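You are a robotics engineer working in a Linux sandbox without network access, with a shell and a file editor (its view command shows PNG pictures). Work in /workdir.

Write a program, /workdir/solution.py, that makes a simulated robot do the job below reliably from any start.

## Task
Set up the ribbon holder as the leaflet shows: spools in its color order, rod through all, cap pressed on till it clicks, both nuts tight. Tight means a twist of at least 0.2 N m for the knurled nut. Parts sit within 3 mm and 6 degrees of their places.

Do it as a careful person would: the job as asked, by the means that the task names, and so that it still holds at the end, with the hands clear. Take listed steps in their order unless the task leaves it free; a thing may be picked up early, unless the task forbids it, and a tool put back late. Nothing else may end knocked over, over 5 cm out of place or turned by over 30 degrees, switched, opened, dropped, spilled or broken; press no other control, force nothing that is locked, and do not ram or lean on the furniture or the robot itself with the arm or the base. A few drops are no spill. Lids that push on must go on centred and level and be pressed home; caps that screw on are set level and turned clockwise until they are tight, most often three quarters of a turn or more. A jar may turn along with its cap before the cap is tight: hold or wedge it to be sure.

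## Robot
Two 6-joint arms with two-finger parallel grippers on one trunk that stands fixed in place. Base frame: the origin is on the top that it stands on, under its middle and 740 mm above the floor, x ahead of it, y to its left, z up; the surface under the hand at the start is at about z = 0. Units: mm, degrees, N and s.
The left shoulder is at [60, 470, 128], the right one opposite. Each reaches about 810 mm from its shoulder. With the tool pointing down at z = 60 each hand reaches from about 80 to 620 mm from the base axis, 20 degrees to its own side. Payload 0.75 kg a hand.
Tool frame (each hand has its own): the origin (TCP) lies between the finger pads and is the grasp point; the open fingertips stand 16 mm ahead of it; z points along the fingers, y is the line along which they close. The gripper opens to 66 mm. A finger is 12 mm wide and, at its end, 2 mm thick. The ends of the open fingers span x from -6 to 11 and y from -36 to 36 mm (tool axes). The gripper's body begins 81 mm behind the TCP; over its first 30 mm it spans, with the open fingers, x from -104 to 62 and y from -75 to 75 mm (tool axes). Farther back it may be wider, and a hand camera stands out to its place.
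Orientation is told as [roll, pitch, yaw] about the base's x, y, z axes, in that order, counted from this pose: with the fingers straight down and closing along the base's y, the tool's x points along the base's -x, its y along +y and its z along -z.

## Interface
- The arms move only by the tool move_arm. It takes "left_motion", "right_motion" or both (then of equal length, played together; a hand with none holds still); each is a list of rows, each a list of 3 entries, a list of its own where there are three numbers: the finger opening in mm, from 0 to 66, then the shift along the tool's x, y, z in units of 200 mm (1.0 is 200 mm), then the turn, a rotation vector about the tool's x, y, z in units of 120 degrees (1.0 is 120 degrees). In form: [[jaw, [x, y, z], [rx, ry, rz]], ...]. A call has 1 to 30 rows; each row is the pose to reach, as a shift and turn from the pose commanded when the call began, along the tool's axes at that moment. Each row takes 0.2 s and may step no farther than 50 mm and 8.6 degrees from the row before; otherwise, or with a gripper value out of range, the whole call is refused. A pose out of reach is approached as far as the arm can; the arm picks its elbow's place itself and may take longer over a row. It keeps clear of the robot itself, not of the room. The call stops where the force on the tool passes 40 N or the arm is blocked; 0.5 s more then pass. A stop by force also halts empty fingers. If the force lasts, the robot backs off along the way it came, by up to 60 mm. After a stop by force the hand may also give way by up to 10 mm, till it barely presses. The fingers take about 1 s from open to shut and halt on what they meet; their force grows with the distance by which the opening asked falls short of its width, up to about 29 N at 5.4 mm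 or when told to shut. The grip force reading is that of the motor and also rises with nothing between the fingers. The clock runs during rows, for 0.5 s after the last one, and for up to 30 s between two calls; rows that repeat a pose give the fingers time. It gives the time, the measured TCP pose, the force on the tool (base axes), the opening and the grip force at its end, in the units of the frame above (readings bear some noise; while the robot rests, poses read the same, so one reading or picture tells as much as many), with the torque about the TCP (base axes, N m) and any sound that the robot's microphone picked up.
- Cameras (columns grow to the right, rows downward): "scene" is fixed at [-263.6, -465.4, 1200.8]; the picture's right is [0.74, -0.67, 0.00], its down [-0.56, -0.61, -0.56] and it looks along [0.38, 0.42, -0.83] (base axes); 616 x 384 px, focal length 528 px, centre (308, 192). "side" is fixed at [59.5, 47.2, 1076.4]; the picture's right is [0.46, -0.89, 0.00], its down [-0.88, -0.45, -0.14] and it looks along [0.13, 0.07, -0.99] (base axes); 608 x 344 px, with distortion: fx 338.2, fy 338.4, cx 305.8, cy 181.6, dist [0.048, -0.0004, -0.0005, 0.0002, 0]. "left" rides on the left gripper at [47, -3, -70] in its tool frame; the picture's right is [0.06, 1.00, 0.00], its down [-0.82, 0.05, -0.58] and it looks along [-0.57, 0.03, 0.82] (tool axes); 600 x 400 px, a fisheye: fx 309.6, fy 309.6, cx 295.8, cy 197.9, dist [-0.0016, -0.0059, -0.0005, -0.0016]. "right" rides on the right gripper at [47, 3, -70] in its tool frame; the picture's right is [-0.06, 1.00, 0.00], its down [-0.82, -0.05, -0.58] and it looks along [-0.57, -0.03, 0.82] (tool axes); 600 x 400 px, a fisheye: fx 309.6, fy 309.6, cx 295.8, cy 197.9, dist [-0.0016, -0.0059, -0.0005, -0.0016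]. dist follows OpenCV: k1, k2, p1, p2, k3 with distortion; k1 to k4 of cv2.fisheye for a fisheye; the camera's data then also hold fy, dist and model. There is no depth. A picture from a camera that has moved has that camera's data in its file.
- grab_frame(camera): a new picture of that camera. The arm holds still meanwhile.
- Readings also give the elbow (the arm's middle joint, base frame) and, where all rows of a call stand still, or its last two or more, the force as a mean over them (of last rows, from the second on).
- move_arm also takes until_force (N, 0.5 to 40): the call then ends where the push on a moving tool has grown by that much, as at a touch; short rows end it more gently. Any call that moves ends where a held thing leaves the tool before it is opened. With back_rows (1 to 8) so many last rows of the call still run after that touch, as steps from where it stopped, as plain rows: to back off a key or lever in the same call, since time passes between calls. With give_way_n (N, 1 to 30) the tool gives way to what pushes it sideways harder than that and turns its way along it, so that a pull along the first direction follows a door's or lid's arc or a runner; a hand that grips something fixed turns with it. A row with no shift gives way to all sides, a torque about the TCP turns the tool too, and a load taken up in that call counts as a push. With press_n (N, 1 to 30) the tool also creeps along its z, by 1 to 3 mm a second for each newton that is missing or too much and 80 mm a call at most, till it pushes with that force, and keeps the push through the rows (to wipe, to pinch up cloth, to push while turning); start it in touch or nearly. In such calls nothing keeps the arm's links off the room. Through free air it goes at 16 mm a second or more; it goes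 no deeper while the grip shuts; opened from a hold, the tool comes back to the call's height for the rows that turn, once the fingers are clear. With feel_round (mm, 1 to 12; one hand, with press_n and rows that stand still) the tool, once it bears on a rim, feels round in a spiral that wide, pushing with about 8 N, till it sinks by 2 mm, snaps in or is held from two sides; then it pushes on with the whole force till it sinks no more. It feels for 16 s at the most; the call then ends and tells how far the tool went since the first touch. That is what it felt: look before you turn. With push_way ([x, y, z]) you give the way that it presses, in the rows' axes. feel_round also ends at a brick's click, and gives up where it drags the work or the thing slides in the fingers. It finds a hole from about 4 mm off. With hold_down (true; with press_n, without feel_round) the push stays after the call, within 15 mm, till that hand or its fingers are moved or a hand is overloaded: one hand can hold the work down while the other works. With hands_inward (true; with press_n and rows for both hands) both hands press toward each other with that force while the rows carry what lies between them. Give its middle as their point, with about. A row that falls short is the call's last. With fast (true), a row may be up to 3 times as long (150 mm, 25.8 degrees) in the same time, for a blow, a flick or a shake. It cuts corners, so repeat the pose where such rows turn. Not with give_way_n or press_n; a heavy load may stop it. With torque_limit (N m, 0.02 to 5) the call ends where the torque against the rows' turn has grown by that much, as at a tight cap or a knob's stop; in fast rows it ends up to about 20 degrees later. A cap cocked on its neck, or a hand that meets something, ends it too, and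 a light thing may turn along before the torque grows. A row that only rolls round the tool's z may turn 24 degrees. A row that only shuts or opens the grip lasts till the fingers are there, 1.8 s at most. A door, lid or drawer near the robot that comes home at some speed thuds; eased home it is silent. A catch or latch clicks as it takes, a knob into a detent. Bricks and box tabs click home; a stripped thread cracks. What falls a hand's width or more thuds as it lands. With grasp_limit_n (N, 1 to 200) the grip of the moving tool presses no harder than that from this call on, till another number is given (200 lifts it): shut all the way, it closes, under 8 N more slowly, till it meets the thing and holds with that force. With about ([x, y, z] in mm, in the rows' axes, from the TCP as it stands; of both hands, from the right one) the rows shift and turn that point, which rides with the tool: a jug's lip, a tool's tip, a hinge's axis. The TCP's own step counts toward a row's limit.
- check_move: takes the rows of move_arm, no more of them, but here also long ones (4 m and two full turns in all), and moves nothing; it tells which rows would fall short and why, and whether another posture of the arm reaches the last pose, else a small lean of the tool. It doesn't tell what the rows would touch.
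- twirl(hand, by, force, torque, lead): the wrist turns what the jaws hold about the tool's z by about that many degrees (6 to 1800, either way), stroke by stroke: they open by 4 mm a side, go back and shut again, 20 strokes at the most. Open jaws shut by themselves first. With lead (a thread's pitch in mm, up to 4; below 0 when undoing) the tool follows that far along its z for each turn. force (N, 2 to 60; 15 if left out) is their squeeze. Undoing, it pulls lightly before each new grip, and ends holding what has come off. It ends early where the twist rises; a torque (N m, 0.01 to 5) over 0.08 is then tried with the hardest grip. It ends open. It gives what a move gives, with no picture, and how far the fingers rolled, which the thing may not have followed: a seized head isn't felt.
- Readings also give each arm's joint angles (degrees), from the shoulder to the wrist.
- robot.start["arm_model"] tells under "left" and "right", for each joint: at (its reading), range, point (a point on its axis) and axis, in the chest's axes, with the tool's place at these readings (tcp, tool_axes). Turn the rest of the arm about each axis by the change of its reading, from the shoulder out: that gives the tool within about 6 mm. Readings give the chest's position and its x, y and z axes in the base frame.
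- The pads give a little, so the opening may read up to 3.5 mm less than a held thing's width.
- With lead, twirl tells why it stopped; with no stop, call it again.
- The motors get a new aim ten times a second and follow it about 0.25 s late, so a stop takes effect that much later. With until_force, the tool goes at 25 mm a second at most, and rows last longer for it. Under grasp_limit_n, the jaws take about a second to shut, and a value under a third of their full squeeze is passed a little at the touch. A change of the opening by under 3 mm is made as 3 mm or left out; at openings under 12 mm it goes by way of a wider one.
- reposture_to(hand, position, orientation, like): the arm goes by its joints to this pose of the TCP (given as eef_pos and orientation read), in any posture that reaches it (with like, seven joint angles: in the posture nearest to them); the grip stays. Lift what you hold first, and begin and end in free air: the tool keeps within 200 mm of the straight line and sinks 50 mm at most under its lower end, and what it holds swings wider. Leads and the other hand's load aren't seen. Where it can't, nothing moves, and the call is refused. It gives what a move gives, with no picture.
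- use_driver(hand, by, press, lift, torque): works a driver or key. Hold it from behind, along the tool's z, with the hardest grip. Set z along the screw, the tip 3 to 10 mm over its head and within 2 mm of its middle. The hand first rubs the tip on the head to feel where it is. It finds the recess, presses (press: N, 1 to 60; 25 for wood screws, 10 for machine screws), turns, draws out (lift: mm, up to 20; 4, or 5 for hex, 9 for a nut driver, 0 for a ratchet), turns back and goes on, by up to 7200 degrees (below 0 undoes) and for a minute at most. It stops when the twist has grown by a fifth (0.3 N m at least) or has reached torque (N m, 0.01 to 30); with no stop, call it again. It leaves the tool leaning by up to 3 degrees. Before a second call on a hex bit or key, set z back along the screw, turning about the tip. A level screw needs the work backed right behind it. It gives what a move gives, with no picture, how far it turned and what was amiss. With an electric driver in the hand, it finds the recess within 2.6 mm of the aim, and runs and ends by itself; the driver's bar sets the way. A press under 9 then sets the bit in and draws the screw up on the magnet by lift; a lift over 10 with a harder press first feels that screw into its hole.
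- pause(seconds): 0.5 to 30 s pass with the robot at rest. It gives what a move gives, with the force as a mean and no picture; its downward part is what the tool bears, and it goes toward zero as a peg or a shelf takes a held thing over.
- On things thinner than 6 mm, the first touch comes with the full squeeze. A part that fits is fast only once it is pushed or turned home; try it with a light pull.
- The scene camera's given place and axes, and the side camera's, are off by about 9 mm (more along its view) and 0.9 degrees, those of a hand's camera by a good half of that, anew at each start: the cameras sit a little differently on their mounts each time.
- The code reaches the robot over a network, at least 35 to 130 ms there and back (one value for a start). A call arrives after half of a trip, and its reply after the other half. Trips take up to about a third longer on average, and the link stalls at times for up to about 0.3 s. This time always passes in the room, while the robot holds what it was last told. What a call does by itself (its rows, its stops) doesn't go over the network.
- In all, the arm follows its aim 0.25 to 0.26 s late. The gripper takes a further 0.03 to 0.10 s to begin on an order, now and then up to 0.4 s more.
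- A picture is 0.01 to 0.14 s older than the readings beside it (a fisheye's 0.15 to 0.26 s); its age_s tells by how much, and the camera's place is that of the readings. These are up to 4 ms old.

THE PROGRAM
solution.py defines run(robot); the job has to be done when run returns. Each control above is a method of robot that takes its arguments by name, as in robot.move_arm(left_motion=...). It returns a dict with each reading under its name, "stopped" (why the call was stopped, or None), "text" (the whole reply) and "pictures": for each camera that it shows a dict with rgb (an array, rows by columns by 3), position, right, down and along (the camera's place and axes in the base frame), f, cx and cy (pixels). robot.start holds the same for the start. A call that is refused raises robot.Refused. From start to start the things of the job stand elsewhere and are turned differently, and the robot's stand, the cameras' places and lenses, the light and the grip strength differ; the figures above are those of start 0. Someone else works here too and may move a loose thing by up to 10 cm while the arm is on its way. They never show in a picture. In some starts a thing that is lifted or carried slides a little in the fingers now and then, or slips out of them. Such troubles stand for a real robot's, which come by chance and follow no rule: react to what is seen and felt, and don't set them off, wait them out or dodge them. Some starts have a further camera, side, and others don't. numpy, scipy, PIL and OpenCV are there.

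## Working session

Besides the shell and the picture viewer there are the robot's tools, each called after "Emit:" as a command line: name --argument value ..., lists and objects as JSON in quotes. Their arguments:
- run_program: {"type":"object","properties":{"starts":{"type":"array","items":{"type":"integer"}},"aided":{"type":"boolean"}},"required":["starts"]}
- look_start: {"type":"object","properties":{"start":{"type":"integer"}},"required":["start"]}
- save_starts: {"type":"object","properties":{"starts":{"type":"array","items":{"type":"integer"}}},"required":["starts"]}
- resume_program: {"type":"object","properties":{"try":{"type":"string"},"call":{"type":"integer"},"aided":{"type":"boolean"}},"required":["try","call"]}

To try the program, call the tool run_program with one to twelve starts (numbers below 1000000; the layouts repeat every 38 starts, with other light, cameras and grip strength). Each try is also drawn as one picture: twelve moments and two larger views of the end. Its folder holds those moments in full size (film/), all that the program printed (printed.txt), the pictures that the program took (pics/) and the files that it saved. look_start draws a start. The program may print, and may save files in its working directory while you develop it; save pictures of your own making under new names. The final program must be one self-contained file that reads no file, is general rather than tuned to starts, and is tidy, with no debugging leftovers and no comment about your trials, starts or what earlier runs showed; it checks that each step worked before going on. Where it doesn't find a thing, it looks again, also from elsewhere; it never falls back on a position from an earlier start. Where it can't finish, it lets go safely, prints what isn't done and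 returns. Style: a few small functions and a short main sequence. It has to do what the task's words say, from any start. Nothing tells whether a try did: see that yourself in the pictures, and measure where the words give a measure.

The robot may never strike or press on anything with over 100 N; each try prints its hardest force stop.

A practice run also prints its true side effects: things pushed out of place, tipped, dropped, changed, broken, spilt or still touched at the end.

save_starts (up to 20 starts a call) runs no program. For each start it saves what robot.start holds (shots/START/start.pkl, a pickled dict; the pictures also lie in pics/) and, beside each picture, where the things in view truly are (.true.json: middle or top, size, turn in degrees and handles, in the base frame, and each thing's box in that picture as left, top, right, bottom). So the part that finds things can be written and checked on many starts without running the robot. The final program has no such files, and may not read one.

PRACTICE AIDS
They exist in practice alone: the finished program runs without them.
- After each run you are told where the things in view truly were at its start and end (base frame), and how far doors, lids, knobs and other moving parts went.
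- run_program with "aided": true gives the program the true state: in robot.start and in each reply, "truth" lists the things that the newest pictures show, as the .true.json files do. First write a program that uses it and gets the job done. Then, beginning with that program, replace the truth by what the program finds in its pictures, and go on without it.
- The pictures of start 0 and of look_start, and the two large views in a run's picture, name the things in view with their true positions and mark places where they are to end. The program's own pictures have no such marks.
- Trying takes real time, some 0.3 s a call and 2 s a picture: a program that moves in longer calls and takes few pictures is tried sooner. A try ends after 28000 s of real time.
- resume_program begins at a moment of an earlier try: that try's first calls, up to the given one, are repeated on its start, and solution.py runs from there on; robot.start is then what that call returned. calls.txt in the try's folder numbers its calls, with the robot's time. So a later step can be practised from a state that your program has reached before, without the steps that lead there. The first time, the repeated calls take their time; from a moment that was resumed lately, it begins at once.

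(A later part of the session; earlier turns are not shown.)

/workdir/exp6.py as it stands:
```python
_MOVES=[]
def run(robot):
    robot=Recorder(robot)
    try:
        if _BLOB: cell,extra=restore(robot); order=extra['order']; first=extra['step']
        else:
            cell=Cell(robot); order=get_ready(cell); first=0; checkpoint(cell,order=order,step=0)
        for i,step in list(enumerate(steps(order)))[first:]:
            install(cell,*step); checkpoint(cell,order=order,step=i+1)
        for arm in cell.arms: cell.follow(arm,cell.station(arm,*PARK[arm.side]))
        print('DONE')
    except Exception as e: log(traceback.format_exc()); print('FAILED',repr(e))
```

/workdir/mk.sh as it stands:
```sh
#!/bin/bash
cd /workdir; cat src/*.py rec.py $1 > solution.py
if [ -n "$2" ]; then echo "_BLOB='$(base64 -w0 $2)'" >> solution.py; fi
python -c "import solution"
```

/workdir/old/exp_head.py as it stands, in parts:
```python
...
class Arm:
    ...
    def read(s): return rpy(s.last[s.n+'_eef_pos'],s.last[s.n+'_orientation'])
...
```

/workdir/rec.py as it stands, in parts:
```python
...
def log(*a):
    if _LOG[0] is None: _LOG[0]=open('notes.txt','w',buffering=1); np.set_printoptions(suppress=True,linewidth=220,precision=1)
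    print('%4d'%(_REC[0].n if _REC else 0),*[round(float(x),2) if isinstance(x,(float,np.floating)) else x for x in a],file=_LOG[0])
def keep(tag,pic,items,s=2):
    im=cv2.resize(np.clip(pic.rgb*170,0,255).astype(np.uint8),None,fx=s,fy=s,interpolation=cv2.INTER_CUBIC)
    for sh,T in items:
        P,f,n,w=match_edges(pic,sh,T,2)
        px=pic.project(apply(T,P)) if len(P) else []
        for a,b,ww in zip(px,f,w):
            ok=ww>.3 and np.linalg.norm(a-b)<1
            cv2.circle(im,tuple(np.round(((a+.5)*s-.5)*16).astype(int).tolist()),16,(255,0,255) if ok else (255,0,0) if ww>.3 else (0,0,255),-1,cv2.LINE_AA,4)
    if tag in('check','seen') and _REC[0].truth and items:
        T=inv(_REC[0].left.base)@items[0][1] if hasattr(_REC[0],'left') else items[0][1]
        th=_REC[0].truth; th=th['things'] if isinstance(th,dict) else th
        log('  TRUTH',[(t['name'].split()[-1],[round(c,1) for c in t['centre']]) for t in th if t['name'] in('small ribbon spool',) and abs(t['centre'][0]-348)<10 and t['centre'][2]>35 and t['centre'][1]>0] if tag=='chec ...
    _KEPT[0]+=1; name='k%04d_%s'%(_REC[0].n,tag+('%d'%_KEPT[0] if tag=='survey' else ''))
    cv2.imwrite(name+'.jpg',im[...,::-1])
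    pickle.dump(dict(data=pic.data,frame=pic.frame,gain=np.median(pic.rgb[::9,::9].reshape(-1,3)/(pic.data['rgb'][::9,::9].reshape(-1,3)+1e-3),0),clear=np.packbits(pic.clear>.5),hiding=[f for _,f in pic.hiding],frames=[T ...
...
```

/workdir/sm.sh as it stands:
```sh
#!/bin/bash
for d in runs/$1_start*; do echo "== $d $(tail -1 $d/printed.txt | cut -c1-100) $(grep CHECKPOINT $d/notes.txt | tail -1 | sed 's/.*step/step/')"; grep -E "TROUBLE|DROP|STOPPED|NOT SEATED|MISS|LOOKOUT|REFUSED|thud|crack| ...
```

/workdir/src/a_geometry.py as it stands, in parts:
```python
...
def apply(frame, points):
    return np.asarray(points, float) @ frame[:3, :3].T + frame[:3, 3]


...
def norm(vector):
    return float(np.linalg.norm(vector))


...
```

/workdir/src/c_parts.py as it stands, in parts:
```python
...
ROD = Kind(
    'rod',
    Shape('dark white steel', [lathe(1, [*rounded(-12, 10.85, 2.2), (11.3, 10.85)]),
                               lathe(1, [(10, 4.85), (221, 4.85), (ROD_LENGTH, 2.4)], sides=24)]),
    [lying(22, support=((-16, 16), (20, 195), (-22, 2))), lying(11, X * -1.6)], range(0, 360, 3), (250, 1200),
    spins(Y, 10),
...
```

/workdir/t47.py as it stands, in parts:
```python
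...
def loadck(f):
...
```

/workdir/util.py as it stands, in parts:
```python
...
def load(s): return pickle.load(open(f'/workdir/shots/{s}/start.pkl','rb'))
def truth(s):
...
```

Emit:
run_program --starts '[0,1,5,7,8,9,10,12,14,19,27,29]' --aided true

```text
start 0: the program ran to its end; ended at 176 s after 120 calls; force stops 0; side effects: none; picture: runs/031_start0/film.png
truly, at the start (base frame, mm): spool divider middle [158.0, 368.0, 27.0], turned -61.0 degrees; spool divider middle [174.0, 338.0, 27.0], turned -61.0 degrees; spool divider middle [191.0, 308.0, 27.0], turned -61.0 degrees; spool divider middle [207.0, 279.0, 27.0], turned -61.0 degrees; small ribbon spool middle [168.0, -135.0, 33.0], turned -160.0 degrees; small ribbon spool middle [112.0, 20.0, 33.0], turned -160.0 degrees; small ribbon spool middle [187.0, -186.0, 33.0], turned -160.0 degrees; small ribbon spool middle [131.0, -31.0, 33.0], turned -160.0 degrees; small ribbon spool middle [149.0, -83.0, 33.0], turned -160.0 degrees; spool rod middle [355.0, -167.0, 22.0], turned -158.0 degrees; guide bar middle [436.0, 134.0, 6.0], turned -96.0 degrees; rod cap middle [309.0, 354.0, 11.0], turned -156.0 degrees; knurled nut middle [468.0, 377.0, 7.0], turned 56.0 degrees; knurled nut middle [303.0, 461.0, 7.0], turned 140.0 degrees; divider block middle [183.0, 323.0, 8.0], turned -61.0 degrees; spool cradle middle [148.0, -83.0, 7.0], turned -70.0 degrees
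truly, at the end (base frame, mm): spool divider middle [158.0, 368.0, 27.0], turned -61.0 degrees; spool divider middle [174.0, 338.0, 27.0], turned -61.0 degrees; spool divider middle [191.0, 308.0, 27.0], turned -61.0 degrees; spool divider middle [207.0, 279.0, 27.0], turned -61.0 degrees; small ribbon spool middle [168.0, -135.0, 33.0], turned -160.0 degrees; small ribbon spool middle [112.0, 20.0, 33.0], turned -160.0 degrees; small ribbon spool middle [187.0, -186.0, 33.0], turned -160.0 degrees; small ribbon spool middle [131.0, -31.0, 33.0], turned -160.0 degrees; small ribbon spool middle [149.0, -83.0, 33.0], turned -160.0 degrees; spool rod middle [355.0, -167.0, 22.0], turned -158.0 degrees; guide bar middle [436.0, 134.0, 6.0], turned -96.0 degrees; rod cap middle [309.0, 354.0, 11.0], turned -156.0 degrees; knurled nut middle [468.0, 377.0, 7.0], turned 56.0 degrees; knurled nut middle [303.0, 461.0, 7.0], turned 140.0 degrees; divider block middle [183.0, 323.0, 8.0], turned -61.0 degrees; globe middle [268.0, -490.0, 45.0], turned -90.0 degrees
FAILED AttributeError("'function' object has no attribute 'base'")

start 1: the program ran to its end; ended at 184 s after 120 calls; force stops 0; side effects: none; picture: runs/031_start1/film.png
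truly, at the start (base frame, mm): spool divider middle [246.0, 406.0, 27.0], turned -68.0 degrees; spool divider middle [259.0, 375.0, 27.0], turned -68.0 degrees; spool divider middle [272.0, 343.0, 27.0], turned -68.0 degrees; spool divider middle [285.0, 312.0, 27.0], turned -68.0 degrees; small ribbon spool middle [170.0, -148.0, 33.0], turned 169.0 degrees; small ribbon spool middle [201.0, 14.0, 33.0], turned 169.0 degrees; small ribbon spool middle [160.0, -202.0, 33.0], turned 169.0 degrees; small ribbon spool middle [191.0, -40.0, 33.0], turned 169.0 degrees; small ribbon spool middle [180.0, -94.0, 33.0], turned 169.0 degrees; spool rod middle [352.0, -133.0, 22.0], turned -171.0 degrees; guide bar middle [434.0, 89.0, 6.0], turned 85.0 degrees; rod cap middle [364.0, 335.0, 11.0], turned -137.0 degrees; knurled nut middle [126.0, 225.0, 7.0], turned -128.0 degrees; knurled nut middle [211.0, 119.0, 7.0], turned -97.0 degrees; globe collar middle [418.0, -495.0, 8.0], turned -90.0 degrees; globe middle [268.0, -490.0, 45.0], turned -90.0 degrees
truly, at the end (base frame, mm): spool divider middle [246.0, 406.0, 27.0], turned -68.0 degrees; spool divider middle [259.0, 375.0, 27.0], turned -68.0 degrees; spool divider middle [272.0, 343.0, 27.0], turned -68.0 degrees; spool divider middle [285.0, 312.0, 27.0], turned -68.0 degrees; small ribbon spool middle [170.0, -148.0, 33.0], turned 169.0 degrees; small ribbon spool middle [201.0, 14.0, 33.0], turned 169.0 degrees; small ribbon spool middle [160.0, -202.0, 33.0], turned 169.0 degrees; small ribbon spool middle [191.0, -40.0, 33.0], turned 169.0 degrees; small ribbon spool middle [180.0, -94.0, 33.0], turned 169.0 degrees; spool rod middle [352.0, -133.0, 22.0], turned -171.0 degrees; guide bar middle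 [434.0, 89.0, 6.0], turned 85.0 degrees; rod cap middle [364.0, 335.0, 11.0], turned -137.0 degrees; knurled nut middle [126.0, 225.0, 7.0], turned -128.0 degrees; knurled nut middle [211.0, 119.0, 7.0], turned -97.0 degrees; divider block middle [265.0, 359.0, 8.0], turned -68.0 degrees; globe middle [268.0, -490.0, 45.0], turned -90.0 degrees
FAILED AttributeError("'function' object has no attribute 'base'")

start 5: the program ran to its end; ended at 189 s after 120 calls; force stops 0; side effects: none; picture: runs/031_start5/film.png
truly, at the start (base frame, mm): spool divider middle [155.0, 331.0, 27.0], turned -104.0 degrees; spool divider middle [147.0, 298.0, 27.0], turned -104.0 degrees; spool divider middle [139.0, 265.0, 27.0], turned -104.0 degrees; spool divider middle [131.0, 232.0, 27.0], turned -104.0 degrees; small ribbon spool middle [320.0, -299.0, 33.0], turned -178.0 degrees; small ribbon spool middle [315.0, -134.0, 33.0], turned -178.0 degrees; small ribbon spool middle [322.0, -354.0, 33.0], turned -178.0 degrees; small ribbon spool middle [317.0, -189.0, 33.0], turned -178.0 degrees; small ribbon spool middle [318.0, -244.0, 33.0], turned -178.0 degrees; spool rod middle [461.0, -127.0, 22.0], turned -174.0 degrees; guide bar middle [423.0, 141.0, 6.0], turned -81.0 degrees; rod cap middle [409.0, 308.0, 11.0], turned -135.0 degrees; knurled nut middle [512.0, 366.0, 7.0], turned -92.0 degrees; knurled nut middle [409.0, 442.0, 7.0], turned 74.0 degrees; rod rest middle [462.0, -129.0, 12.0], turned -84.0 degrees; spool cradle middle [317.0, -244.0, 7.0], turned -88.0 degrees
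truly, at the end (base frame, mm): spool divider middle [155.0, 331.0, 27.0], turned -104.0 degrees; spool divider middle [147.0, 298.0, 27.0], turned -104.0 degrees; spool divider middle [139.0, 265.0, 27.0], turned -104.0 degrees; spool divider middle [131.0, 232.0, 27.0], turned -104.0 degrees; small ribbon spool middle [320.0, -299.0, 33.0], turned -178.0 degrees; small ribbon spool middle [315.0, -134.0, 33.0], turned -178.0 degrees; small ribbon spool middle [322.0, -354.0, 33.0], turned -178.0 degrees; small ribbon spool middle [317.0, -189.0, 33.0], turned -178.0 degrees; small ribbon spool middle [318.0, -244.0, 33.0], turned -178.0 degrees; spool rod middle [461.0, -127.0, 22.0], turned -174.0 degrees; guide bar middle [423.0, 141.0, 6.0], turned -81.0 degrees; rod cap middle [409.0, 308.0, 11.0], turned -135.0 degrees; knurled nut middle [512.0, 366.0, 7.0], turned -92.0 degrees; knurled nut middle [409.0, 442.0, 7.0], turned 74.0 degrees; divider block middle [143.0, 281.0, 8.0], turned -104.0 degrees; spool cradle middle [317.0, -244.0, 7.0], turned -88.0 degrees
FAILED AttributeError("'function' object has no attribute 'base'")

start 7: the program ran to its end; ended at 177 s after 120 calls; force stops 0; side effects: none; picture: runs/031_start7/film.png
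truly, at the start (base frame, mm): spool divider middle [177.0, 286.0, 27.0], turned -84.0 degrees; spool divider middle [180.0, 253.0, 27.0], turned -84.0 degrees; spool divider middle [184.0, 219.0, 27.0], turned -84.0 degrees; spool divider middle [187.0, 185.0, 27.0], turned -84.0 degrees; small ribbon spool middle [263.0, -266.0, 33.0], turned -169.0 degrees; small ribbon spool middle [232.0, -104.0, 33.0], turned -169.0 degrees; small ribbon spool middle [273.0, -320.0, 33.0], turned -169.0 degrees; small ribbon spool middle [242.0, -158.0, 33.0], turned -169.0 degrees; small ribbon spool middle [252.0, -212.0, 33.0], turned -169.0 degrees; spool rod middle [370.0, -149.0, 22.0], turned 172.0 degrees; guide bar middle [447.0, 149.0, 6.0], turned -87.0 degrees; rod cap middle [377.0, 344.0, 11.0], turned 160.0 degrees; knurled nut middle [406.0, 410.0, 7.0], turned -141.0 degrees; knurled nut middle [360.0, 470.0, 7.0], turned 110.0 degrees; rod rest middle [370.0, -151.0, 12.0], turned -98.0 degrees; spool cradle middle [251.0, -212.0, 7.0], turned -79.0 degrees
truly, at the end (base frame, mm): spool divider middle [177.0, 286.0, 27.0], turned -84.0 degrees; spool divider middle [180.0, 253.0, 27.0], turned -84.0 degrees; spool divider middle [184.0, 219.0, 27.0], turned -84.0 degrees; spool divider middle [187.0, 185.0, 27.0], turned -84.0 degrees; small ribbon spool middle [263.0, -266.0, 33.0], turned -169.0 degrees; small ribbon spool middle [232.0, -104.0, 33.0], turned -169.0 degrees; small ribbon spool middle [273.0, -320.0, 33.0], turned -169.0 degrees; small ribbon spool middle [242.0, -158.0, 33.0], turned -169.0 degrees; small ribbon spool middle [252.0, -212.0, 33.0], turned -169.0 degrees; spool rod middle [370.0, -149.0, 22.0], turned 172.0 degrees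; guide bar middle [447.0, 149.0, 6.0], turned -87.0 degrees; rod cap middle [377.0, 344.0, 11.0], turned 160.0 degrees; knurled nut middle [406.0, 410.0, 7.0], turned -141.0 degrees; knurled nut middle [360.0, 470.0, 7.0], turned 110.0 degrees; divider block middle [182.0, 236.0, 8.0], turned -84.0 degrees; spool cradle middle [251.0, -212.0, 7.0], turned -79.0 degrees
FAILED AttributeError("'function' object has no attribute 'base'")

start 8: the program ran to its end; ended at 184 s after 120 calls; force stops 0; side effects: none; picture: runs/031_start8/film.png
truly, at the start (base frame, mm): spool divider middle [85.0, 280.0, 27.0], turned -64.0 degrees; spool divider middle [100.0, 250.0, 27.0], turned -64.0 degrees; spool divider middle [115.0, 219.0, 27.0], turned -64.0 degrees; spool divider middle [130.0, 188.0, 27.0], turned -64.0 degrees; small ribbon spool middle [165.0, -172.0, 33.0], turned 172.0 degrees; small ribbon spool middle [187.0, -9.0, 33.0], turned 172.0 degrees; small ribbon spool middle [158.0, -227.0, 33.0], turned 172.0 degrees; small ribbon spool middle [179.0, -63.0, 33.0], turned 172.0 degrees; small ribbon spool middle [172.0, -118.0, 33.0], turned 172.0 degrees; spool rod middle [408.0, -235.0, 22.0], turned -166.0 degrees; guide bar middle [429.0, 186.0, 6.0], turned 86.0 degrees; rod cap middle [357.0, 310.0, 11.0], turned 176.0 degrees; knurled nut middle [241.0, 383.0, 7.0], turned -50.0 degrees; knurled nut middle [512.0, 314.0, 7.0], turned -44.0 degrees; globe collar middle [418.0, -495.0, 8.0], turned -90.0 degrees; globe middle [268.0, -490.0, 45.0], turned -90.0 degrees
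truly, at the end (base frame, mm): spool divider middle [85.0, 280.0, 27.0], turned -64.0 degrees; spool divider middle [100.0, 250.0, 27.0], turned -64.0 degrees; spool divider middle [115.0, 219.0, 27.0], turned -64.0 degrees; spool divider middle [130.0, 188.0, 27.0], turned -64.0 degrees; small ribbon spool middle [165.0, -172.0, 33.0], turned 172.0 degrees; small ribbon spool middle [187.0, -9.0, 33.0], turned 172.0 degrees; small ribbon spool middle [158.0, -227.0, 33.0], turned 172.0 degrees; small ribbon spool middle [179.0, -63.0, 33.0], turned 172.0 degrees; small ribbon spool middle [172.0, -118.0, 33.0], turned 172.0 degrees; spool rod middle [408.0, -235.0, 22.0], turned -166.0 degrees; guide bar middle [429.0, 186.0, 6.0], turned 86.0 degrees; rod cap middle [357.0, 310.0, 11.0], turned 176.0 degrees; knurled nut middle [241.0, 383.0, 7.0], turned -50.0 degrees; knurled nut middle [512.0, 314.0, 7.0], turned -44.0 degrees; divider block middle [108.0, 234.0, 8.0], turned -64.0 degrees; rod rest middle [409.0, -237.0, 12.0], turned -76.0 degrees
FAILED AttributeError("'function' object has no attribute 'base'")

start 9: the program ran to its end; ended at 187 s after 120 calls; force stops 0; side effects: none; picture: runs/031_start9/film.png
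truly, at the start (base frame, mm): spool divider middle [235.0, 346.0, 27.0], turned -104.0 degrees; spool divider middle [227.0, 313.0, 27.0], turned -104.0 degrees; spool divider middle [219.0, 280.0, 27.0], turned -104.0 degrees; spool divider middle [211.0, 247.0, 27.0], turned -104.0 degrees; small ribbon spool middle [313.0, -300.0, 33.0], turned 173.0 degrees; small ribbon spool middle [332.0, -137.0, 33.0], turned 173.0 degrees; small ribbon spool middle [307.0, -355.0, 33.0], turned 173.0 degrees; small ribbon spool middle [325.0, -191.0, 33.0], turned 173.0 degrees; small ribbon spool middle [319.0, -246.0, 33.0], turned 173.0 degrees; spool rod middle [414.0, -109.0, 22.0], turned 177.0 degrees; guide bar middle [197.0, 60.0, 6.0], turned 125.0 degrees; rod cap middle [427.0, 322.0, 11.0], turned -173.0 degrees; knurled nut middle [224.0, 191.0, 7.0], turned 170.0 degrees; knurled nut middle [434.0, 240.0, 7.0], turned 125.0 degrees; rod rest middle [415.0, -111.0, 12.0], turned -93.0 degrees; divider block middle [223.0, 297.0, 8.0], turned -104.0 degrees
truly, at the end (base frame, mm): spool divider middle [235.0, 346.0, 27.0], turned -104.0 degrees; spool divider middle [227.0, 313.0, 27.0], turned -104.0 degrees; spool divider middle [219.0, 280.0, 27.0], turned -104.0 degrees; spool divider middle [211.0, 247.0, 27.0], turned -104.0 degrees; small ribbon spool middle [313.0, -300.0, 33.0], turned 173.0 degrees; small ribbon spool middle [332.0, -137.0, 33.0], turned 173.0 degrees; small ribbon spool middle [307.0, -355.0, 33.0], turned 173.0 degrees; small ribbon spool middle [325.0, -191.0, 33.0], turned 173.0 degrees; small ribbon spool middle [319.0, -246.0, 33.0], turned 173.0 degrees; spool rod middle [414.0, -109.0, 22.0], turned 177.0 degrees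; guide bar middle [197.0, 60.0, 6.0], turned 125.0 degrees; rod cap middle [427.0, 322.0, 11.0], turned -173.0 degrees; knurled nut middle [224.0, 191.0, 7.0], turned 170.0 degrees; knurled nut middle [434.0, 240.0, 7.0], turned 125.0 degrees; divider block middle [223.0, 297.0, 8.0], turned -104.0 degrees; spool cradle middle [318.0, -246.0, 7.0], turned -97.0 degrees
FAILED AttributeError("'function' object has no attribute 'base'")

start 10: the program ran to its end; ended at 180 s after 120 calls; force stops 0; side effects: none; picture: runs/031_start10/film.png
truly, at the start (base frame, mm): spool divider middle [246.0, 385.0, 27.0], turned -56.0 degrees; spool divider middle [265.0, 357.0, 27.0], turned -56.0 degrees; spool divider middle [284.0, 329.0, 27.0], turned -56.0 degrees; spool divider middle [303.0, 300.0, 27.0], turned -56.0 degrees; small ribbon spool middle [349.0, -272.0, 33.0], turned 179.0 degrees; small ribbon spool middle [353.0, -107.0, 33.0], turned 179.0 degrees; small ribbon spool middle [348.0, -327.0, 33.0], turned 179.0 degrees; small ribbon spool middle [352.0, -162.0, 33.0], turned 179.0 degrees; small ribbon spool middle [351.0, -217.0, 33.0], turned 179.0 degrees; spool rod middle [454.0, -190.0, 22.0], turned 178.0 degrees; guide bar middle [423.0, 43.0, 6.0], turned -85.0 degrees; rod cap middle [472.0, 247.0, 11.0], turned -152.0 degrees; knurled nut middle [231.0, 102.0, 7.0], turned -173.0 degrees; knurled nut middle [215.0, -21.0, 7.0], turned -145.0 degrees; spool cradle middle [349.0, -217.0, 7.0], turned -91.0 degrees; rod rest middle [455.0, -192.0, 12.0], turned -92.0 degrees
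truly, at the end (base frame, mm): spool divider middle [246.0, 385.0, 27.0], turned -56.0 degrees; spool divider middle [265.0, 357.0, 27.0], turned -56.0 degrees; spool divider middle [284.0, 329.0, 27.0], turned -56.0 degrees; spool divider middle [303.0, 300.0, 27.0], turned -56.0 degrees; small ribbon spool middle [349.0, -272.0, 33.0], turned 179.0 degrees; small ribbon spool middle [353.0, -107.0, 33.0], turned 179.0 degrees; small ribbon spool middle [348.0, -327.0, 33.0], turned 179.0 degrees; small ribbon spool middle [352.0, -162.0, 33.0], turned 179.0 degrees; small ribbon spool middle [351.0, -217.0, 33.0], turned 179.0 degrees; spool rod middle [454.0, -190.0, 22.0], turned 178.0 degrees; guide bar middle [423.0, 43.0, 6.0], turned -85.0 degrees; rod cap middle [472.0, 247.0, 11.0], turned -152.0 degrees; knurled nut middle [231.0, 102.0, 7.0], turned -173.0 degrees; knurled nut middle [215.0, -21.0, 7.0], turned -145.0 degrees; divider block middle [275.0, 343.0, 8.0], turned -56.0 degrees; spool cradle middle [349.0, -217.0, 7.0], turned -91.0 degrees
FAILED AttributeError("'function' object has no attribute 'base'")

start 12: the program ran to its end; ended at 178 s after 120 calls; force stops 0; side effects: none; picture: runs/031_start12/film.png
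truly, at the start (base frame, mm): spool divider middle [202.0, 261.0, 27.0], turned -112.0 degrees; spool divider middle [190.0, 229.0, 27.0], turned -112.0 degrees; spool divider middle [177.0, 198.0, 27.0], turned -112.0 degrees; spool divider middle [164.0, 166.0, 27.0], turned -112.0 degrees; small ribbon spool middle [184.0, -238.0, 33.0], turned 174.0 degrees; small ribbon spool middle [201.0, -73.0, 33.0], turned 174.0 degrees; small ribbon spool middle [179.0, -292.0, 33.0], turned 174.0 degrees; small ribbon spool middle [196.0, -128.0, 33.0], turned 174.0 degrees; small ribbon spool middle [190.0, -183.0, 33.0], turned 174.0 degrees; spool rod middle [405.0, -165.0, 22.0], turned 151.0 degrees; guide bar middle [471.0, 146.0, 6.0], turned -88.0 degrees; rod cap middle [374.0, 245.0, 11.0], turned -171.0 degrees; knurled nut middle [420.0, 143.0, 7.0], turned -66.0 degrees; knurled nut middle [307.0, 420.0, 7.0], turned 52.0 degrees; divider block middle [183.0, 214.0, 8.0], turned -112.0 degrees; spool cradle middle [189.0, -183.0, 7.0], turned -96.0 degrees
truly, at the end (base frame, mm): spool divider middle [202.0, 261.0, 27.0], turned -112.0 degrees; spool divider middle [190.0, 229.0, 27.0], turned -112.0 degrees; spool divider middle [177.0, 198.0, 27.0], turned -112.0 degrees; spool divider middle [164.0, 166.0, 27.0], turned -112.0 degrees; small ribbon spool middle [184.0, -238.0, 33.0], turned 174.0 degrees; small ribbon spool middle [201.0, -73.0, 33.0], turned 174.0 degrees; small ribbon spool middle [179.0, -292.0, 33.0], turned 174.0 degrees; small ribbon spool middle [196.0, -128.0, 33.0], turned 174.0 degrees; small ribbon spool middle [190.0, -183.0, 33.0], turned 174.0 degrees; spool rod middle [405.0, -165.0, 22.0], turned 151.0 degrees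; guide bar middle [471.0, 146.0, 6.0], turned -88.0 degrees; rod cap middle [374.0, 245.0, 11.0], turned -171.0 degrees; knurled nut middle [420.0, 143.0, 7.0], turned -66.0 degrees; knurled nut middle [307.0, 420.0, 7.0], turned 52.0 degrees; divider block middle [183.0, 214.0, 8.0], turned -112.0 degrees; globe middle [268.0, -490.0, 45.0], turned -90.0 degrees
FAILED AttributeError("'function' object has no attribute 'base'")

start 14: the program ran to its end; ended at 182 s after 120 calls; force stops 0; side effects: none; picture: runs/031_start14/film.png
truly, at the start (base frame, mm): spool divider middle [187.0, 374.0, 27.0], turned -61.0 degrees; spool divider middle [204.0, 344.0, 27.0], turned -61.0 degrees; spool divider middle [220.0, 315.0, 27.0], turned -61.0 degrees; spool divider middle [237.0, 285.0, 27.0], turned -61.0 degrees; small ribbon spool middle [224.0, -284.0, 33.0], turned 164.0 degrees; small ribbon spool middle [270.0, -125.0, 33.0], turned 164.0 degrees; small ribbon spool middle [209.0, -337.0, 33.0], turned 164.0 degrees; small ribbon spool middle [255.0, -178.0, 33.0], turned 164.0 degrees; small ribbon spool middle [239.0, -231.0, 33.0], turned 164.0 degrees; spool rod middle [389.0, -254.0, 22.0], turned 169.0 degrees; guide bar middle [436.0, 74.0, 6.0], turned -98.0 degrees; rod cap middle [338.0, 344.0, 11.0], turned 179.0 degrees; knurled nut middle [565.0, 318.0, 7.0], turned 101.0 degrees; knurled nut middle [423.0, 439.0, 7.0], turned -159.0 degrees; rod rest middle [389.0, -256.0, 12.0], turned -101.0 degrees; spool cradle middle [238.0, -231.0, 7.0], turned -106.0 degrees
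truly, at the end (base frame, mm): spool divider middle [187.0, 374.0, 27.0], turned -61.0 degrees; spool divider middle [204.0, 344.0, 27.0], turned -61.0 degrees; spool divider middle [220.0, 315.0, 27.0], turned -61.0 degrees; spool divider middle [237.0, 285.0, 27.0], turned -61.0 degrees; small ribbon spool middle [224.0, -284.0, 33.0], turned 164.0 degrees; small ribbon spool middle [270.0, -125.0, 33.0], turned 164.0 degrees; small ribbon spool middle [209.0, -337.0, 33.0], turned 164.0 degrees; small ribbon spool middle [255.0, -178.0, 33.0], turned 164.0 degrees; small ribbon spool middle [239.0, -231.0, 33.0], turned 164.0 degrees; spool rod middle [389.0, -254.0, 22.0], turned 169.0 degrees; guide bar middle [436.0, 74.0, 6.0], turned -98.0 degrees; rod cap middle [338.0, 344.0, 11.0], turned 179.0 degrees; knurled nut middle [565.0, 318.0, 7.0], turned 101.0 degrees; knurled nut middle [423.0, 439.0, 7.0], turned -159.0 degrees; divider block middle [212.0, 330.0, 8.0], turned -61.0 degrees; spool cradle middle [238.0, -231.0, 7.0], turned -106.0 degrees
FAILED AttributeError("'function' object has no attribute 'base'")

start 19: the program ran to its end; ended at 188 s after 120 calls; force stops 0; side effects: none; picture: runs/031_start19/film.png
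truly, at the start (base frame, mm): spool divider middle [105.0, 330.0, 27.0], turned -65.0 degrees; spool divider middle [119.0, 299.0, 27.0], turned -65.0 degrees; spool divider middle [133.0, 268.0, 27.0], turned -65.0 degrees; spool divider middle [147.0, 237.0, 27.0], turned -65.0 degrees; small ribbon spool middle [332.0, -274.0, 33.0], turned -154.0 degrees; small ribbon spool middle [259.0, -126.0, 33.0], turned -154.0 degrees; small ribbon spool middle [356.0, -323.0, 33.0], turned -154.0 degrees; small ribbon spool middle [283.0, -175.0, 33.0], turned -154.0 degrees; small ribbon spool middle [308.0, -225.0, 33.0], turned -154.0 degrees; spool rod middle [443.0, -76.0, 22.0], turned 173.0 degrees; guide bar middle [388.0, 233.0, 6.0], turned 7.0 degrees; rod cap middle [466.0, 296.0, 11.0], turned 174.0 degrees; knurled nut middle [223.0, 184.0, 7.0], turned -174.0 degrees; knurled nut middle [202.0, 7.0, 7.0], turned -54.0 degrees; rod rest middle [444.0, -78.0, 12.0], turned -97.0 degrees; spool cradle middle [306.0, -225.0, 7.0], turned -64.0 degrees
truly, at the end (base frame, mm): spool divider middle [105.0, 330.0, 27.0], turned -65.0 degrees; spool divider middle [119.0, 299.0, 27.0], turned -65.0 degrees; spool divider middle [133.0, 268.0, 27.0], turned -65.0 degrees; spool divider middle [147.0, 237.0, 27.0], turned -65.0 degrees; small ribbon spool middle [332.0, -274.0, 33.0], turned -154.0 degrees; small ribbon spool middle [259.0, -126.0, 33.0], turned -154.0 degrees; small ribbon spool middle [356.0, -323.0, 33.0], turned -154.0 degrees; small ribbon spool middle [283.0, -175.0, 33.0], turned -154.0 degrees; small ribbon spool middle [308.0, -225.0, 33.0], turned -154.0 degrees; spool rod middle [443.0, -76.0, 22.0], turned 173.0 degrees; guide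 bar middle [388.0, 233.0, 6.0], turned 7.0 degrees; rod cap middle [466.0, 296.0, 11.0], turned 174.0 degrees; knurled nut middle [223.0, 184.0, 7.0], turned -174.0 degrees; knurled nut middle [202.0, 7.0, 7.0], turned -54.0 degrees; divider block middle [126.0, 284.0, 8.0], turned -65.0 degrees; spool cradle middle [306.0, -225.0, 7.0], turned -64.0 degrees
FAILED AttributeError("'function' object has no attribute 'base'")

start 27: the program ran to its end; ended at 176 s after 120 calls; force stops 0; side effects: none; picture: runs/031_start27/film.png
truly, at the start (base frame, mm): spool divider middle [163.0, 378.0, 27.0], turned -54.0 degrees; spool divider middle [183.0, 350.0, 27.0], turned -54.0 degrees; spool divider middle [203.0, 323.0, 27.0], turned -54.0 degrees; spool divider middle [223.0, 295.0, 27.0], turned -54.0 degrees; small ribbon spool middle [176.0, -222.0, 33.0], turned 153.0 degrees; small ribbon spool middle [252.0, -76.0, 33.0], turned 153.0 degrees; small ribbon spool middle [150.0, -271.0, 33.0], turned 153.0 degrees; small ribbon spool middle [226.0, -125.0, 33.0], turned 153.0 degrees; small ribbon spool middle [201.0, -173.0, 33.0], turned 153.0 degrees; spool rod middle [368.0, -172.0, 22.0], turned 171.0 degrees; guide bar middle [436.0, 179.0, 6.0], turned -101.0 degrees; rod cap middle [294.0, 323.0, 11.0], turned -166.0 degrees; knurled nut middle [318.0, 271.0, 7.0], turned -144.0 degrees; knurled nut middle [339.0, 365.0, 7.0], turned 170.0 degrees; globe collar middle [418.0, -495.0, 8.0], turned -90.0 degrees; globe middle [268.0, -490.0, 45.0], turned -90.0 degrees
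truly, at the end (base frame, mm): spool divider middle [163.0, 378.0, 27.0], turned -54.0 degrees; spool divider middle [183.0, 350.0, 27.0], turned -54.0 degrees; spool divider middle [203.0, 323.0, 27.0], turned -54.0 degrees; spool divider middle [223.0, 295.0, 27.0], turned -54.0 degrees; small ribbon spool middle [176.0, -222.0, 33.0], turned 153.0 degrees; small ribbon spool middle [252.0, -76.0, 33.0], turned 153.0 degrees; small ribbon spool middle [150.0, -271.0, 33.0], turned 153.0 degrees; small ribbon spool middle [226.0, -125.0, 33.0], turned 153.0 degrees; small ribbon spool middle [201.0, -173.0, 33.0], turned 153.0 degrees; spool rod middle [368.0, -172.0, 22.0], turned 171.0 degrees; guide bar middle [436.0, 179.0, 6.0], turned -101.0 degrees; rod cap middle [294.0, 323.0, 11.0], turned -166.0 degrees; knurled nut middle [318.0, 271.0, 7.0], turned -144.0 degrees; knurled nut middle [339.0, 365.0, 7.0], turned 170.0 degrees; divider block middle [193.0, 336.0, 8.0], turned -54.0 degrees; globe middle [268.0, -490.0, 45.0], turned -90.0 degrees
FAILED AttributeError("'function' object has no attribute 'base'")

start 29: the program ran to its end; ended at 183 s after 120 calls; force stops 0; side effects: none; picture: runs/031_start29/film.png
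truly, at the start (base frame, mm): spool divider middle [108.0, 338.0, 27.0], turned -79.0 degrees; spool divider middle [115.0, 305.0, 27.0], turned -79.0 degrees; spool divider middle [122.0, 272.0, 27.0], turned -79.0 degrees; spool divider middle [129.0, 238.0, 27.0], turned -79.0 degrees; small ribbon spool middle [329.0, -197.0, 33.0], turned 169.0 degrees; small ribbon spool middle [361.0, -35.0, 33.0], turned 169.0 degrees; small ribbon spool middle [318.0, -251.0, 33.0], turned 169.0 degrees; small ribbon spool middle [350.0, -89.0, 33.0], turned 169.0 degrees; small ribbon spool middle [340.0, -143.0, 33.0], turned 169.0 degrees; spool rod middle [438.0, -180.0, 22.0], turned -174.0 degrees; guide bar middle [197.0, 1.0, 6.0], turned -92.0 degrees; rod cap middle [446.0, 233.0, 11.0], turned -163.0 degrees; knurled nut middle [266.0, 283.0, 7.0], turned -126.0 degrees; knurled nut middle [402.0, 467.0, 7.0], turned -171.0 degrees; spool cradle middle [338.0, -143.0, 7.0], turned -101.0 degrees; rod rest middle [439.0, -182.0, 12.0], turned -84.0 degrees
truly, at the end (base frame, mm): spool divider middle [108.0, 338.0, 27.0], turned -79.0 degrees; spool divider middle [115.0, 305.0, 27.0], turned -79.0 degrees; spool divider middle [122.0, 272.0, 27.0], turned -79.0 degrees; spool divider middle [129.0, 238.0, 27.0], turned -79.0 degrees; small ribbon spool middle [329.0, -197.0, 33.0], turned 169.0 degrees; small ribbon spool middle [361.0, -35.0, 33.0], turned 169.0 degrees; small ribbon spool middle [318.0, -251.0, 33.0], turned 169.0 degrees; small ribbon spool middle [350.0, -89.0, 33.0], turned 169.0 degrees; small ribbon spool middle [340.0, -143.0, 33.0], turned 169.0 degrees; spool rod middle [438.0, -180.0, 22.0], turned -174.0 degrees; guide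 bar middle [197.0, 1.0, 6.0], turned -92.0 degrees; rod cap middle [446.0, 233.0, 11.0], turned -163.0 degrees; knurled nut middle [266.0, 283.0, 7.0], turned -126.0 degrees; knurled nut middle [402.0, 467.0, 7.0], turned -171.0 degrees; divider block middle [118.0, 288.0, 8.0], turned -79.0 degrees; globe middle [268.0, -490.0, 45.0], turned -90.0 degrees
FAILED AttributeError("'function' object has no attribute 'base'")
```

```bash
cd /workdir && python - <<'E'
p='/workdir/rec.py'; s=open(p).read()
a=s.index("    if tag in('check','seen')"); b=s.index("    _KEPT[0]+=1; name")
s=s[:a]+"""    if tag=='check' and _REC[0].truth:
        th=_REC[0].truth; th=th['things'] if isinstance(th,dict) else th
        log('  TRUTH',sorted([[round(c) for c in t['centre']] for t in th if t['name']=='small ribbon spool' and abs(t['centre'][0]-348)<10 and t['centre'][2]>35],key=lambda c:-c[1]))
"""+s[b:]
open(p,'w').write(s)
E
./mk.sh exp6.py; cat > sv.py <<'E'
# survey results against the truth
from t47 import *
import re
N={'guide bar':'guide bar','nut':'knurled nut','rod':'spool rod','cap':'rod cap','divider':'spool divider'}
for d in sorted(glob.glob(f'runs/{sys.argv[1]}_start*')):
    s=int(d.split('start')[1])%38; T=truth(s); cks=sorted(glob.glob(d+'/ck*'))
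    if not cks: print(d,'no ck'); continue
    cell=loadck(cks[0]); hy={6:160,11:210,20:160}.get(s,110); out=[]
    for t in cell.loose:
        c=apply(t.frame,Y*105) if t.kind is ROD else t.frame[:3,3]
        e=min(norm(np.array(x['centre'][:2])-[348,hy]-c[:2]) for x in T if x['name']==N.get(t.kind.name,'small ribbon spool'))
        if e>5: out.append((t.kind.name,round(e)))
    sc=[(l.split()[2],min(map(float,re.findall(r'\((0\.\d+)',l)) ,default=0)) for l in open(d+'/notes.txt') if ' find ' in l][:10]
    print(s,len(cell.loose),out,[x for x in sc if x[1]<.3])
E
python sv.py 031; ./sm.sh 031 | grep -v "=="; grep -h "TEXT" runs/031*/notes.txt | cut -c1-150 | sort | uniq -c | head; python - <<'E'
import pickle,glob
D=pickle.load(open(sorted(glob.glob('/workdir/runs/031_start0/k*survey*.pkl'))[0],'rb')); print(type(D['truth']),str(D['truth'])[:300])
E
```

```text
0 14 [('rod', 5)] [('green', 0.21)]
1 14 [] [('green', 0.24)]
10 14 [] [('green', 0.27)]
12 14 [] [('orange', 0.26), ('blue', 0.24)]
14 14 [] []
19 14 [] [('yellow', 0.26), ('green', 0.29)]
27 14 [] []
29 14 [] [('orange', 0.25)]
5 14 [] [('yellow', 0.26), ('green', 0.24)]
7 14 [] [('yellow', 0.24), ('green', 0.27)]
8 14 [] [('green', 0.22)]
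9 14 [] [('yellow', 0.25), ('green', 0.22)]
<class 'list'> [{'name': 'spool divider', 'centre': [158.0, 368.0, 27.0], 'size': [4.0, 69.0, 44.0], 'yaw': -61.0, 'tilt': 0, 'foot_top_z': [5.0, 49.0]}, {'name': 'spool divider', 'centre': [174.0, 338.0, 27.0], 'size': [4.0, 69.0, 44.0], 'yaw': -61.0, 'tilt': 0, 'foot_top_z': [5.0, 49.0]}, {'name': 'spool divider
```

```bash
cd /workdir && ls && wc -l src/* && cat mk.sh && cat exp6.py && cat rec.py
```

```text
ds.py
dv.py
e.py
exp10.py
exp6.py
exp7.py
exp8.py
exp9.py
holders.pkl
mk.sh
o1.py
old
pics
rec.py
runs
shots
show.py
sm.sh
solution.py
src
st.py
start0
sv.py
t33.py
t34.py
t35.py
t36.py
t37.py
t38.py
t39.py
t40.py
t41.py
t42.py
t43.py
t44.py
t45.py
t46.py
t47.py
t48.py
t49.py
t50.py
t51.py
t52.py
t53.py
t54.py
t55.py
t56.py
t57.py
t58.py
t59.py
t60.py
t61.py
util.py
v
   60 src/a_geometry.py
  104 src/b_shapes.py
  120 src/c_parts.py
  288 src/d_vision.py
  258 src/e_arm.py
   89 src/f_calib.py
  239 src/g_cell.py
  252 src/h_handle.py
  186 src/i_steps.py
   51 src/j_main.py
 1647 total
#!/bin/bash
cd /workdir; cat src/*.py rec.py $1 > solution.py
if [ -n "$2" ]; then echo "_BLOB='$(base64 -w0 $2)'" >> solution.py; fi
python -c "import solution"
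_MOVES=[]
def run(robot):
    robot=Recorder(robot)
    try:
        if _BLOB: cell,extra=restore(robot); order=extra['order']; first=extra['step']
        else:
            cell=Cell(robot); order=get_ready(cell); first=0; checkpoint(cell,order=order,step=0)
        for i,step in list(enumerate(steps(order)))[first:]:
            install(cell,*step); checkpoint(cell,order=order,step=i+1)
        for arm in cell.arms: cell.follow(arm,cell.station(arm,*PARK[arm.side]))
        print('DONE')
    except Exception as e: log(traceback.format_exc()); print('FAILED',repr(e))
import pickle, time, traceback, base64
class Recorder:
    def __init__(s,robot): s._r=robot; s.start=robot.start; s.Refused=robot.Refused; s.t={}; s.n=0; s.last=robot.start; s.truth={}; _REC.append(s)
    def __getattr__(s,name):
        f=getattr(s._r,name)
        def call(**kw):
            try: r=f(**kw)
            finally: s.n+=1
            if 'clock' in r: s.last=r
            if r.get('truth'): s.truth=r['truth']
            t=r.get('text','')
            for line in t.split('\n'):
                if name!='check_move' and line.strip() and not line.startswith(('clock','left_','right_','chest','left joints allow','stops so far','hardest press','right joints allow')) and name!='grab_frame': log('  TEXT',name,line[:300])
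            if name=='check_move' and 'every row is in reach' not in t: log('  CHECK',t[t.find('(row'):][:120].replace('\n',' '))
            return r
        return call
_LOG=[None]; _REC=[]; _KEPT=[0]; _T0=time.time()
def log(*a):
    if _LOG[0] is None: _LOG[0]=open('notes.txt','w',buffering=1); np.set_printoptions(suppress=True,linewidth=220,precision=1)
    print('%4d'%(_REC[0].n if _REC else 0),*[round(float(x),2) if isinstance(x,(float,np.floating)) else x for x in a],file=_LOG[0])
def keep(tag,pic,items,s=2):
    im=cv2.resize(np.clip(pic.rgb*170,0,255).astype(np.uint8),None,fx=s,fy=s,interpolation=cv2.INTER_CUBIC)
    for sh,T in items:
        P,f,n,w=match_edges(pic,sh,T,2)
        px=pic.project(apply(T,P)) if len(P) else []
        for a,b,ww in zip(px,f,w):
            ok=ww>.3 and np.linalg.norm(a-b)<1
            cv2.circle(im,tuple(np.round(((a+.5)*s-.5)*16).astype(int).tolist()),16,(255,0,255) if ok else (255,0,0) if ww>.3 else (0,0,255),-1,cv2.LINE_AA,4)
    if tag=='check' and _REC[0].truth:
        th=_REC[0].truth; th=th['things'] if isinstance(th,dict) else th
        log('  TRUTH',sorted([[round(c) for c in t['centre']] for t in th if t['name']=='small ribbon spool' and abs(t['centre'][0]-348)<10 and t['centre'][2]>35],key=lambda c:-c[1]))
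    _KEPT[0]+=1; name='k%04d_%s'%(_REC[0].n,tag+('%d'%_KEPT[0] if tag=='survey' else ''))
    cv2.imwrite(name+'.jpg',im[...,::-1])
    pickle.dump(dict(data=pic.data,frame=pic.frame,gain=np.median(pic.rgb[::9,::9].reshape(-1,3)/(pic.data['rgb'][::9,::9].reshape(-1,3)+1e-3),0),clear=np.packbits(pic.clear>.5),hiding=[f for _,f in pic.hiding],frames=[T for _,T in items],truth=_REC[0].truth),open(name+'.pkl','wb'))
_KINDS={k.name:k for k in (*SPOOLS.values(),DIVIDER,ROD,CAP,BAR,NUT)}
def checkpoint(cell,**extra):
    things=cell.loose+cell.seated
    th=lambda t:(t.kind.name,t.frame,t.support and t.support[1])
    arms=[{**{k:v for k,v in a.__dict__.items() if k not in('robot','reply','thing','other')},'thing':None if a.thing is None else things.index(a.thing)} for a in cell.arms]
    sup=[(k.name,f) for sh,f in cell.fixed for k in _KINDS.values() if k.rests[0][1] is sh]
    pickle.dump(dict(n=_REC[0].n,arms=arms,loose=[th(t) for t in cell.loose],seated=[th(t) for t in cell.seated],leaflet=cell.leaflet,sup=sup,extra=extra),open('ck%04d.pkl'%_REC[0].n,'wb'))
    log('CHECKPOINT',extra,'real',round(time.time()-_T0),'clock',_REC[0].last['clock'])
def restore(robot):
    D=pickle.loads(base64.b64decode(_BLOB)); robot.n=D['n']
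    cell=Cell.__new__(Cell); cell.views=[]; cell.drawn=D['extra'].get('step',0)>0
    def th(name,frame,sup):
        t=Thing(_KINDS[name],frame); t.support=None if sup is None else next((b for b in cell.fixed if b[1] is sup),None); return t
    cell.leaflet=D['leaflet']; cell.fixed=[(HOLDER,ORIGIN),(LEAFLET,cell.leaflet)]+[(_KINDS[n].rests[0][1],f) for n,f in D['sup']]
    cell.loose=[th(*t) for t in D['loose']]; cell.seated=[th(*t) for t in D['seated']]
    arms=[]
    for d in D['arms']:
        a=Arm.__new__(Arm); a.width=0; a.snapped=False; a.lost=False; a.trims=np.zeros((2,6)); a.__dict__.update(d); a.robot=robot; a.thing=None if d['thing'] is None else (cell.loose+cell.seated)[d['thing']]; a.reply=robot.start; arms.append(a)
    cell.arms=cell.left,cell.right=tuple(arms)
    cell.left.other,cell.right.other=cell.right,cell.left
    return cell,D['extra']
_BLOB=None
_MOVES=[]
_play=Arm.play
def _logged(s,commands,**o):
    a=s.angles.copy(); c0=s.command.copy(); _play(s,commands,**o)
    _MOVES.append(dict(n=_REC[0].n,side=s.side,a=a,c0=c0,c=np.array(commands),b=s.angles.copy(),f=s.force,t=s.torque,trims=s.trims.copy(),held=s.thing and s.thing.kind.name,tool=s.tool,stop=s.reply['stopped']))
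Arm.play=_logged
def dump(): pickle.dump(_MOVES,open('moves.pkl','wb'))
```

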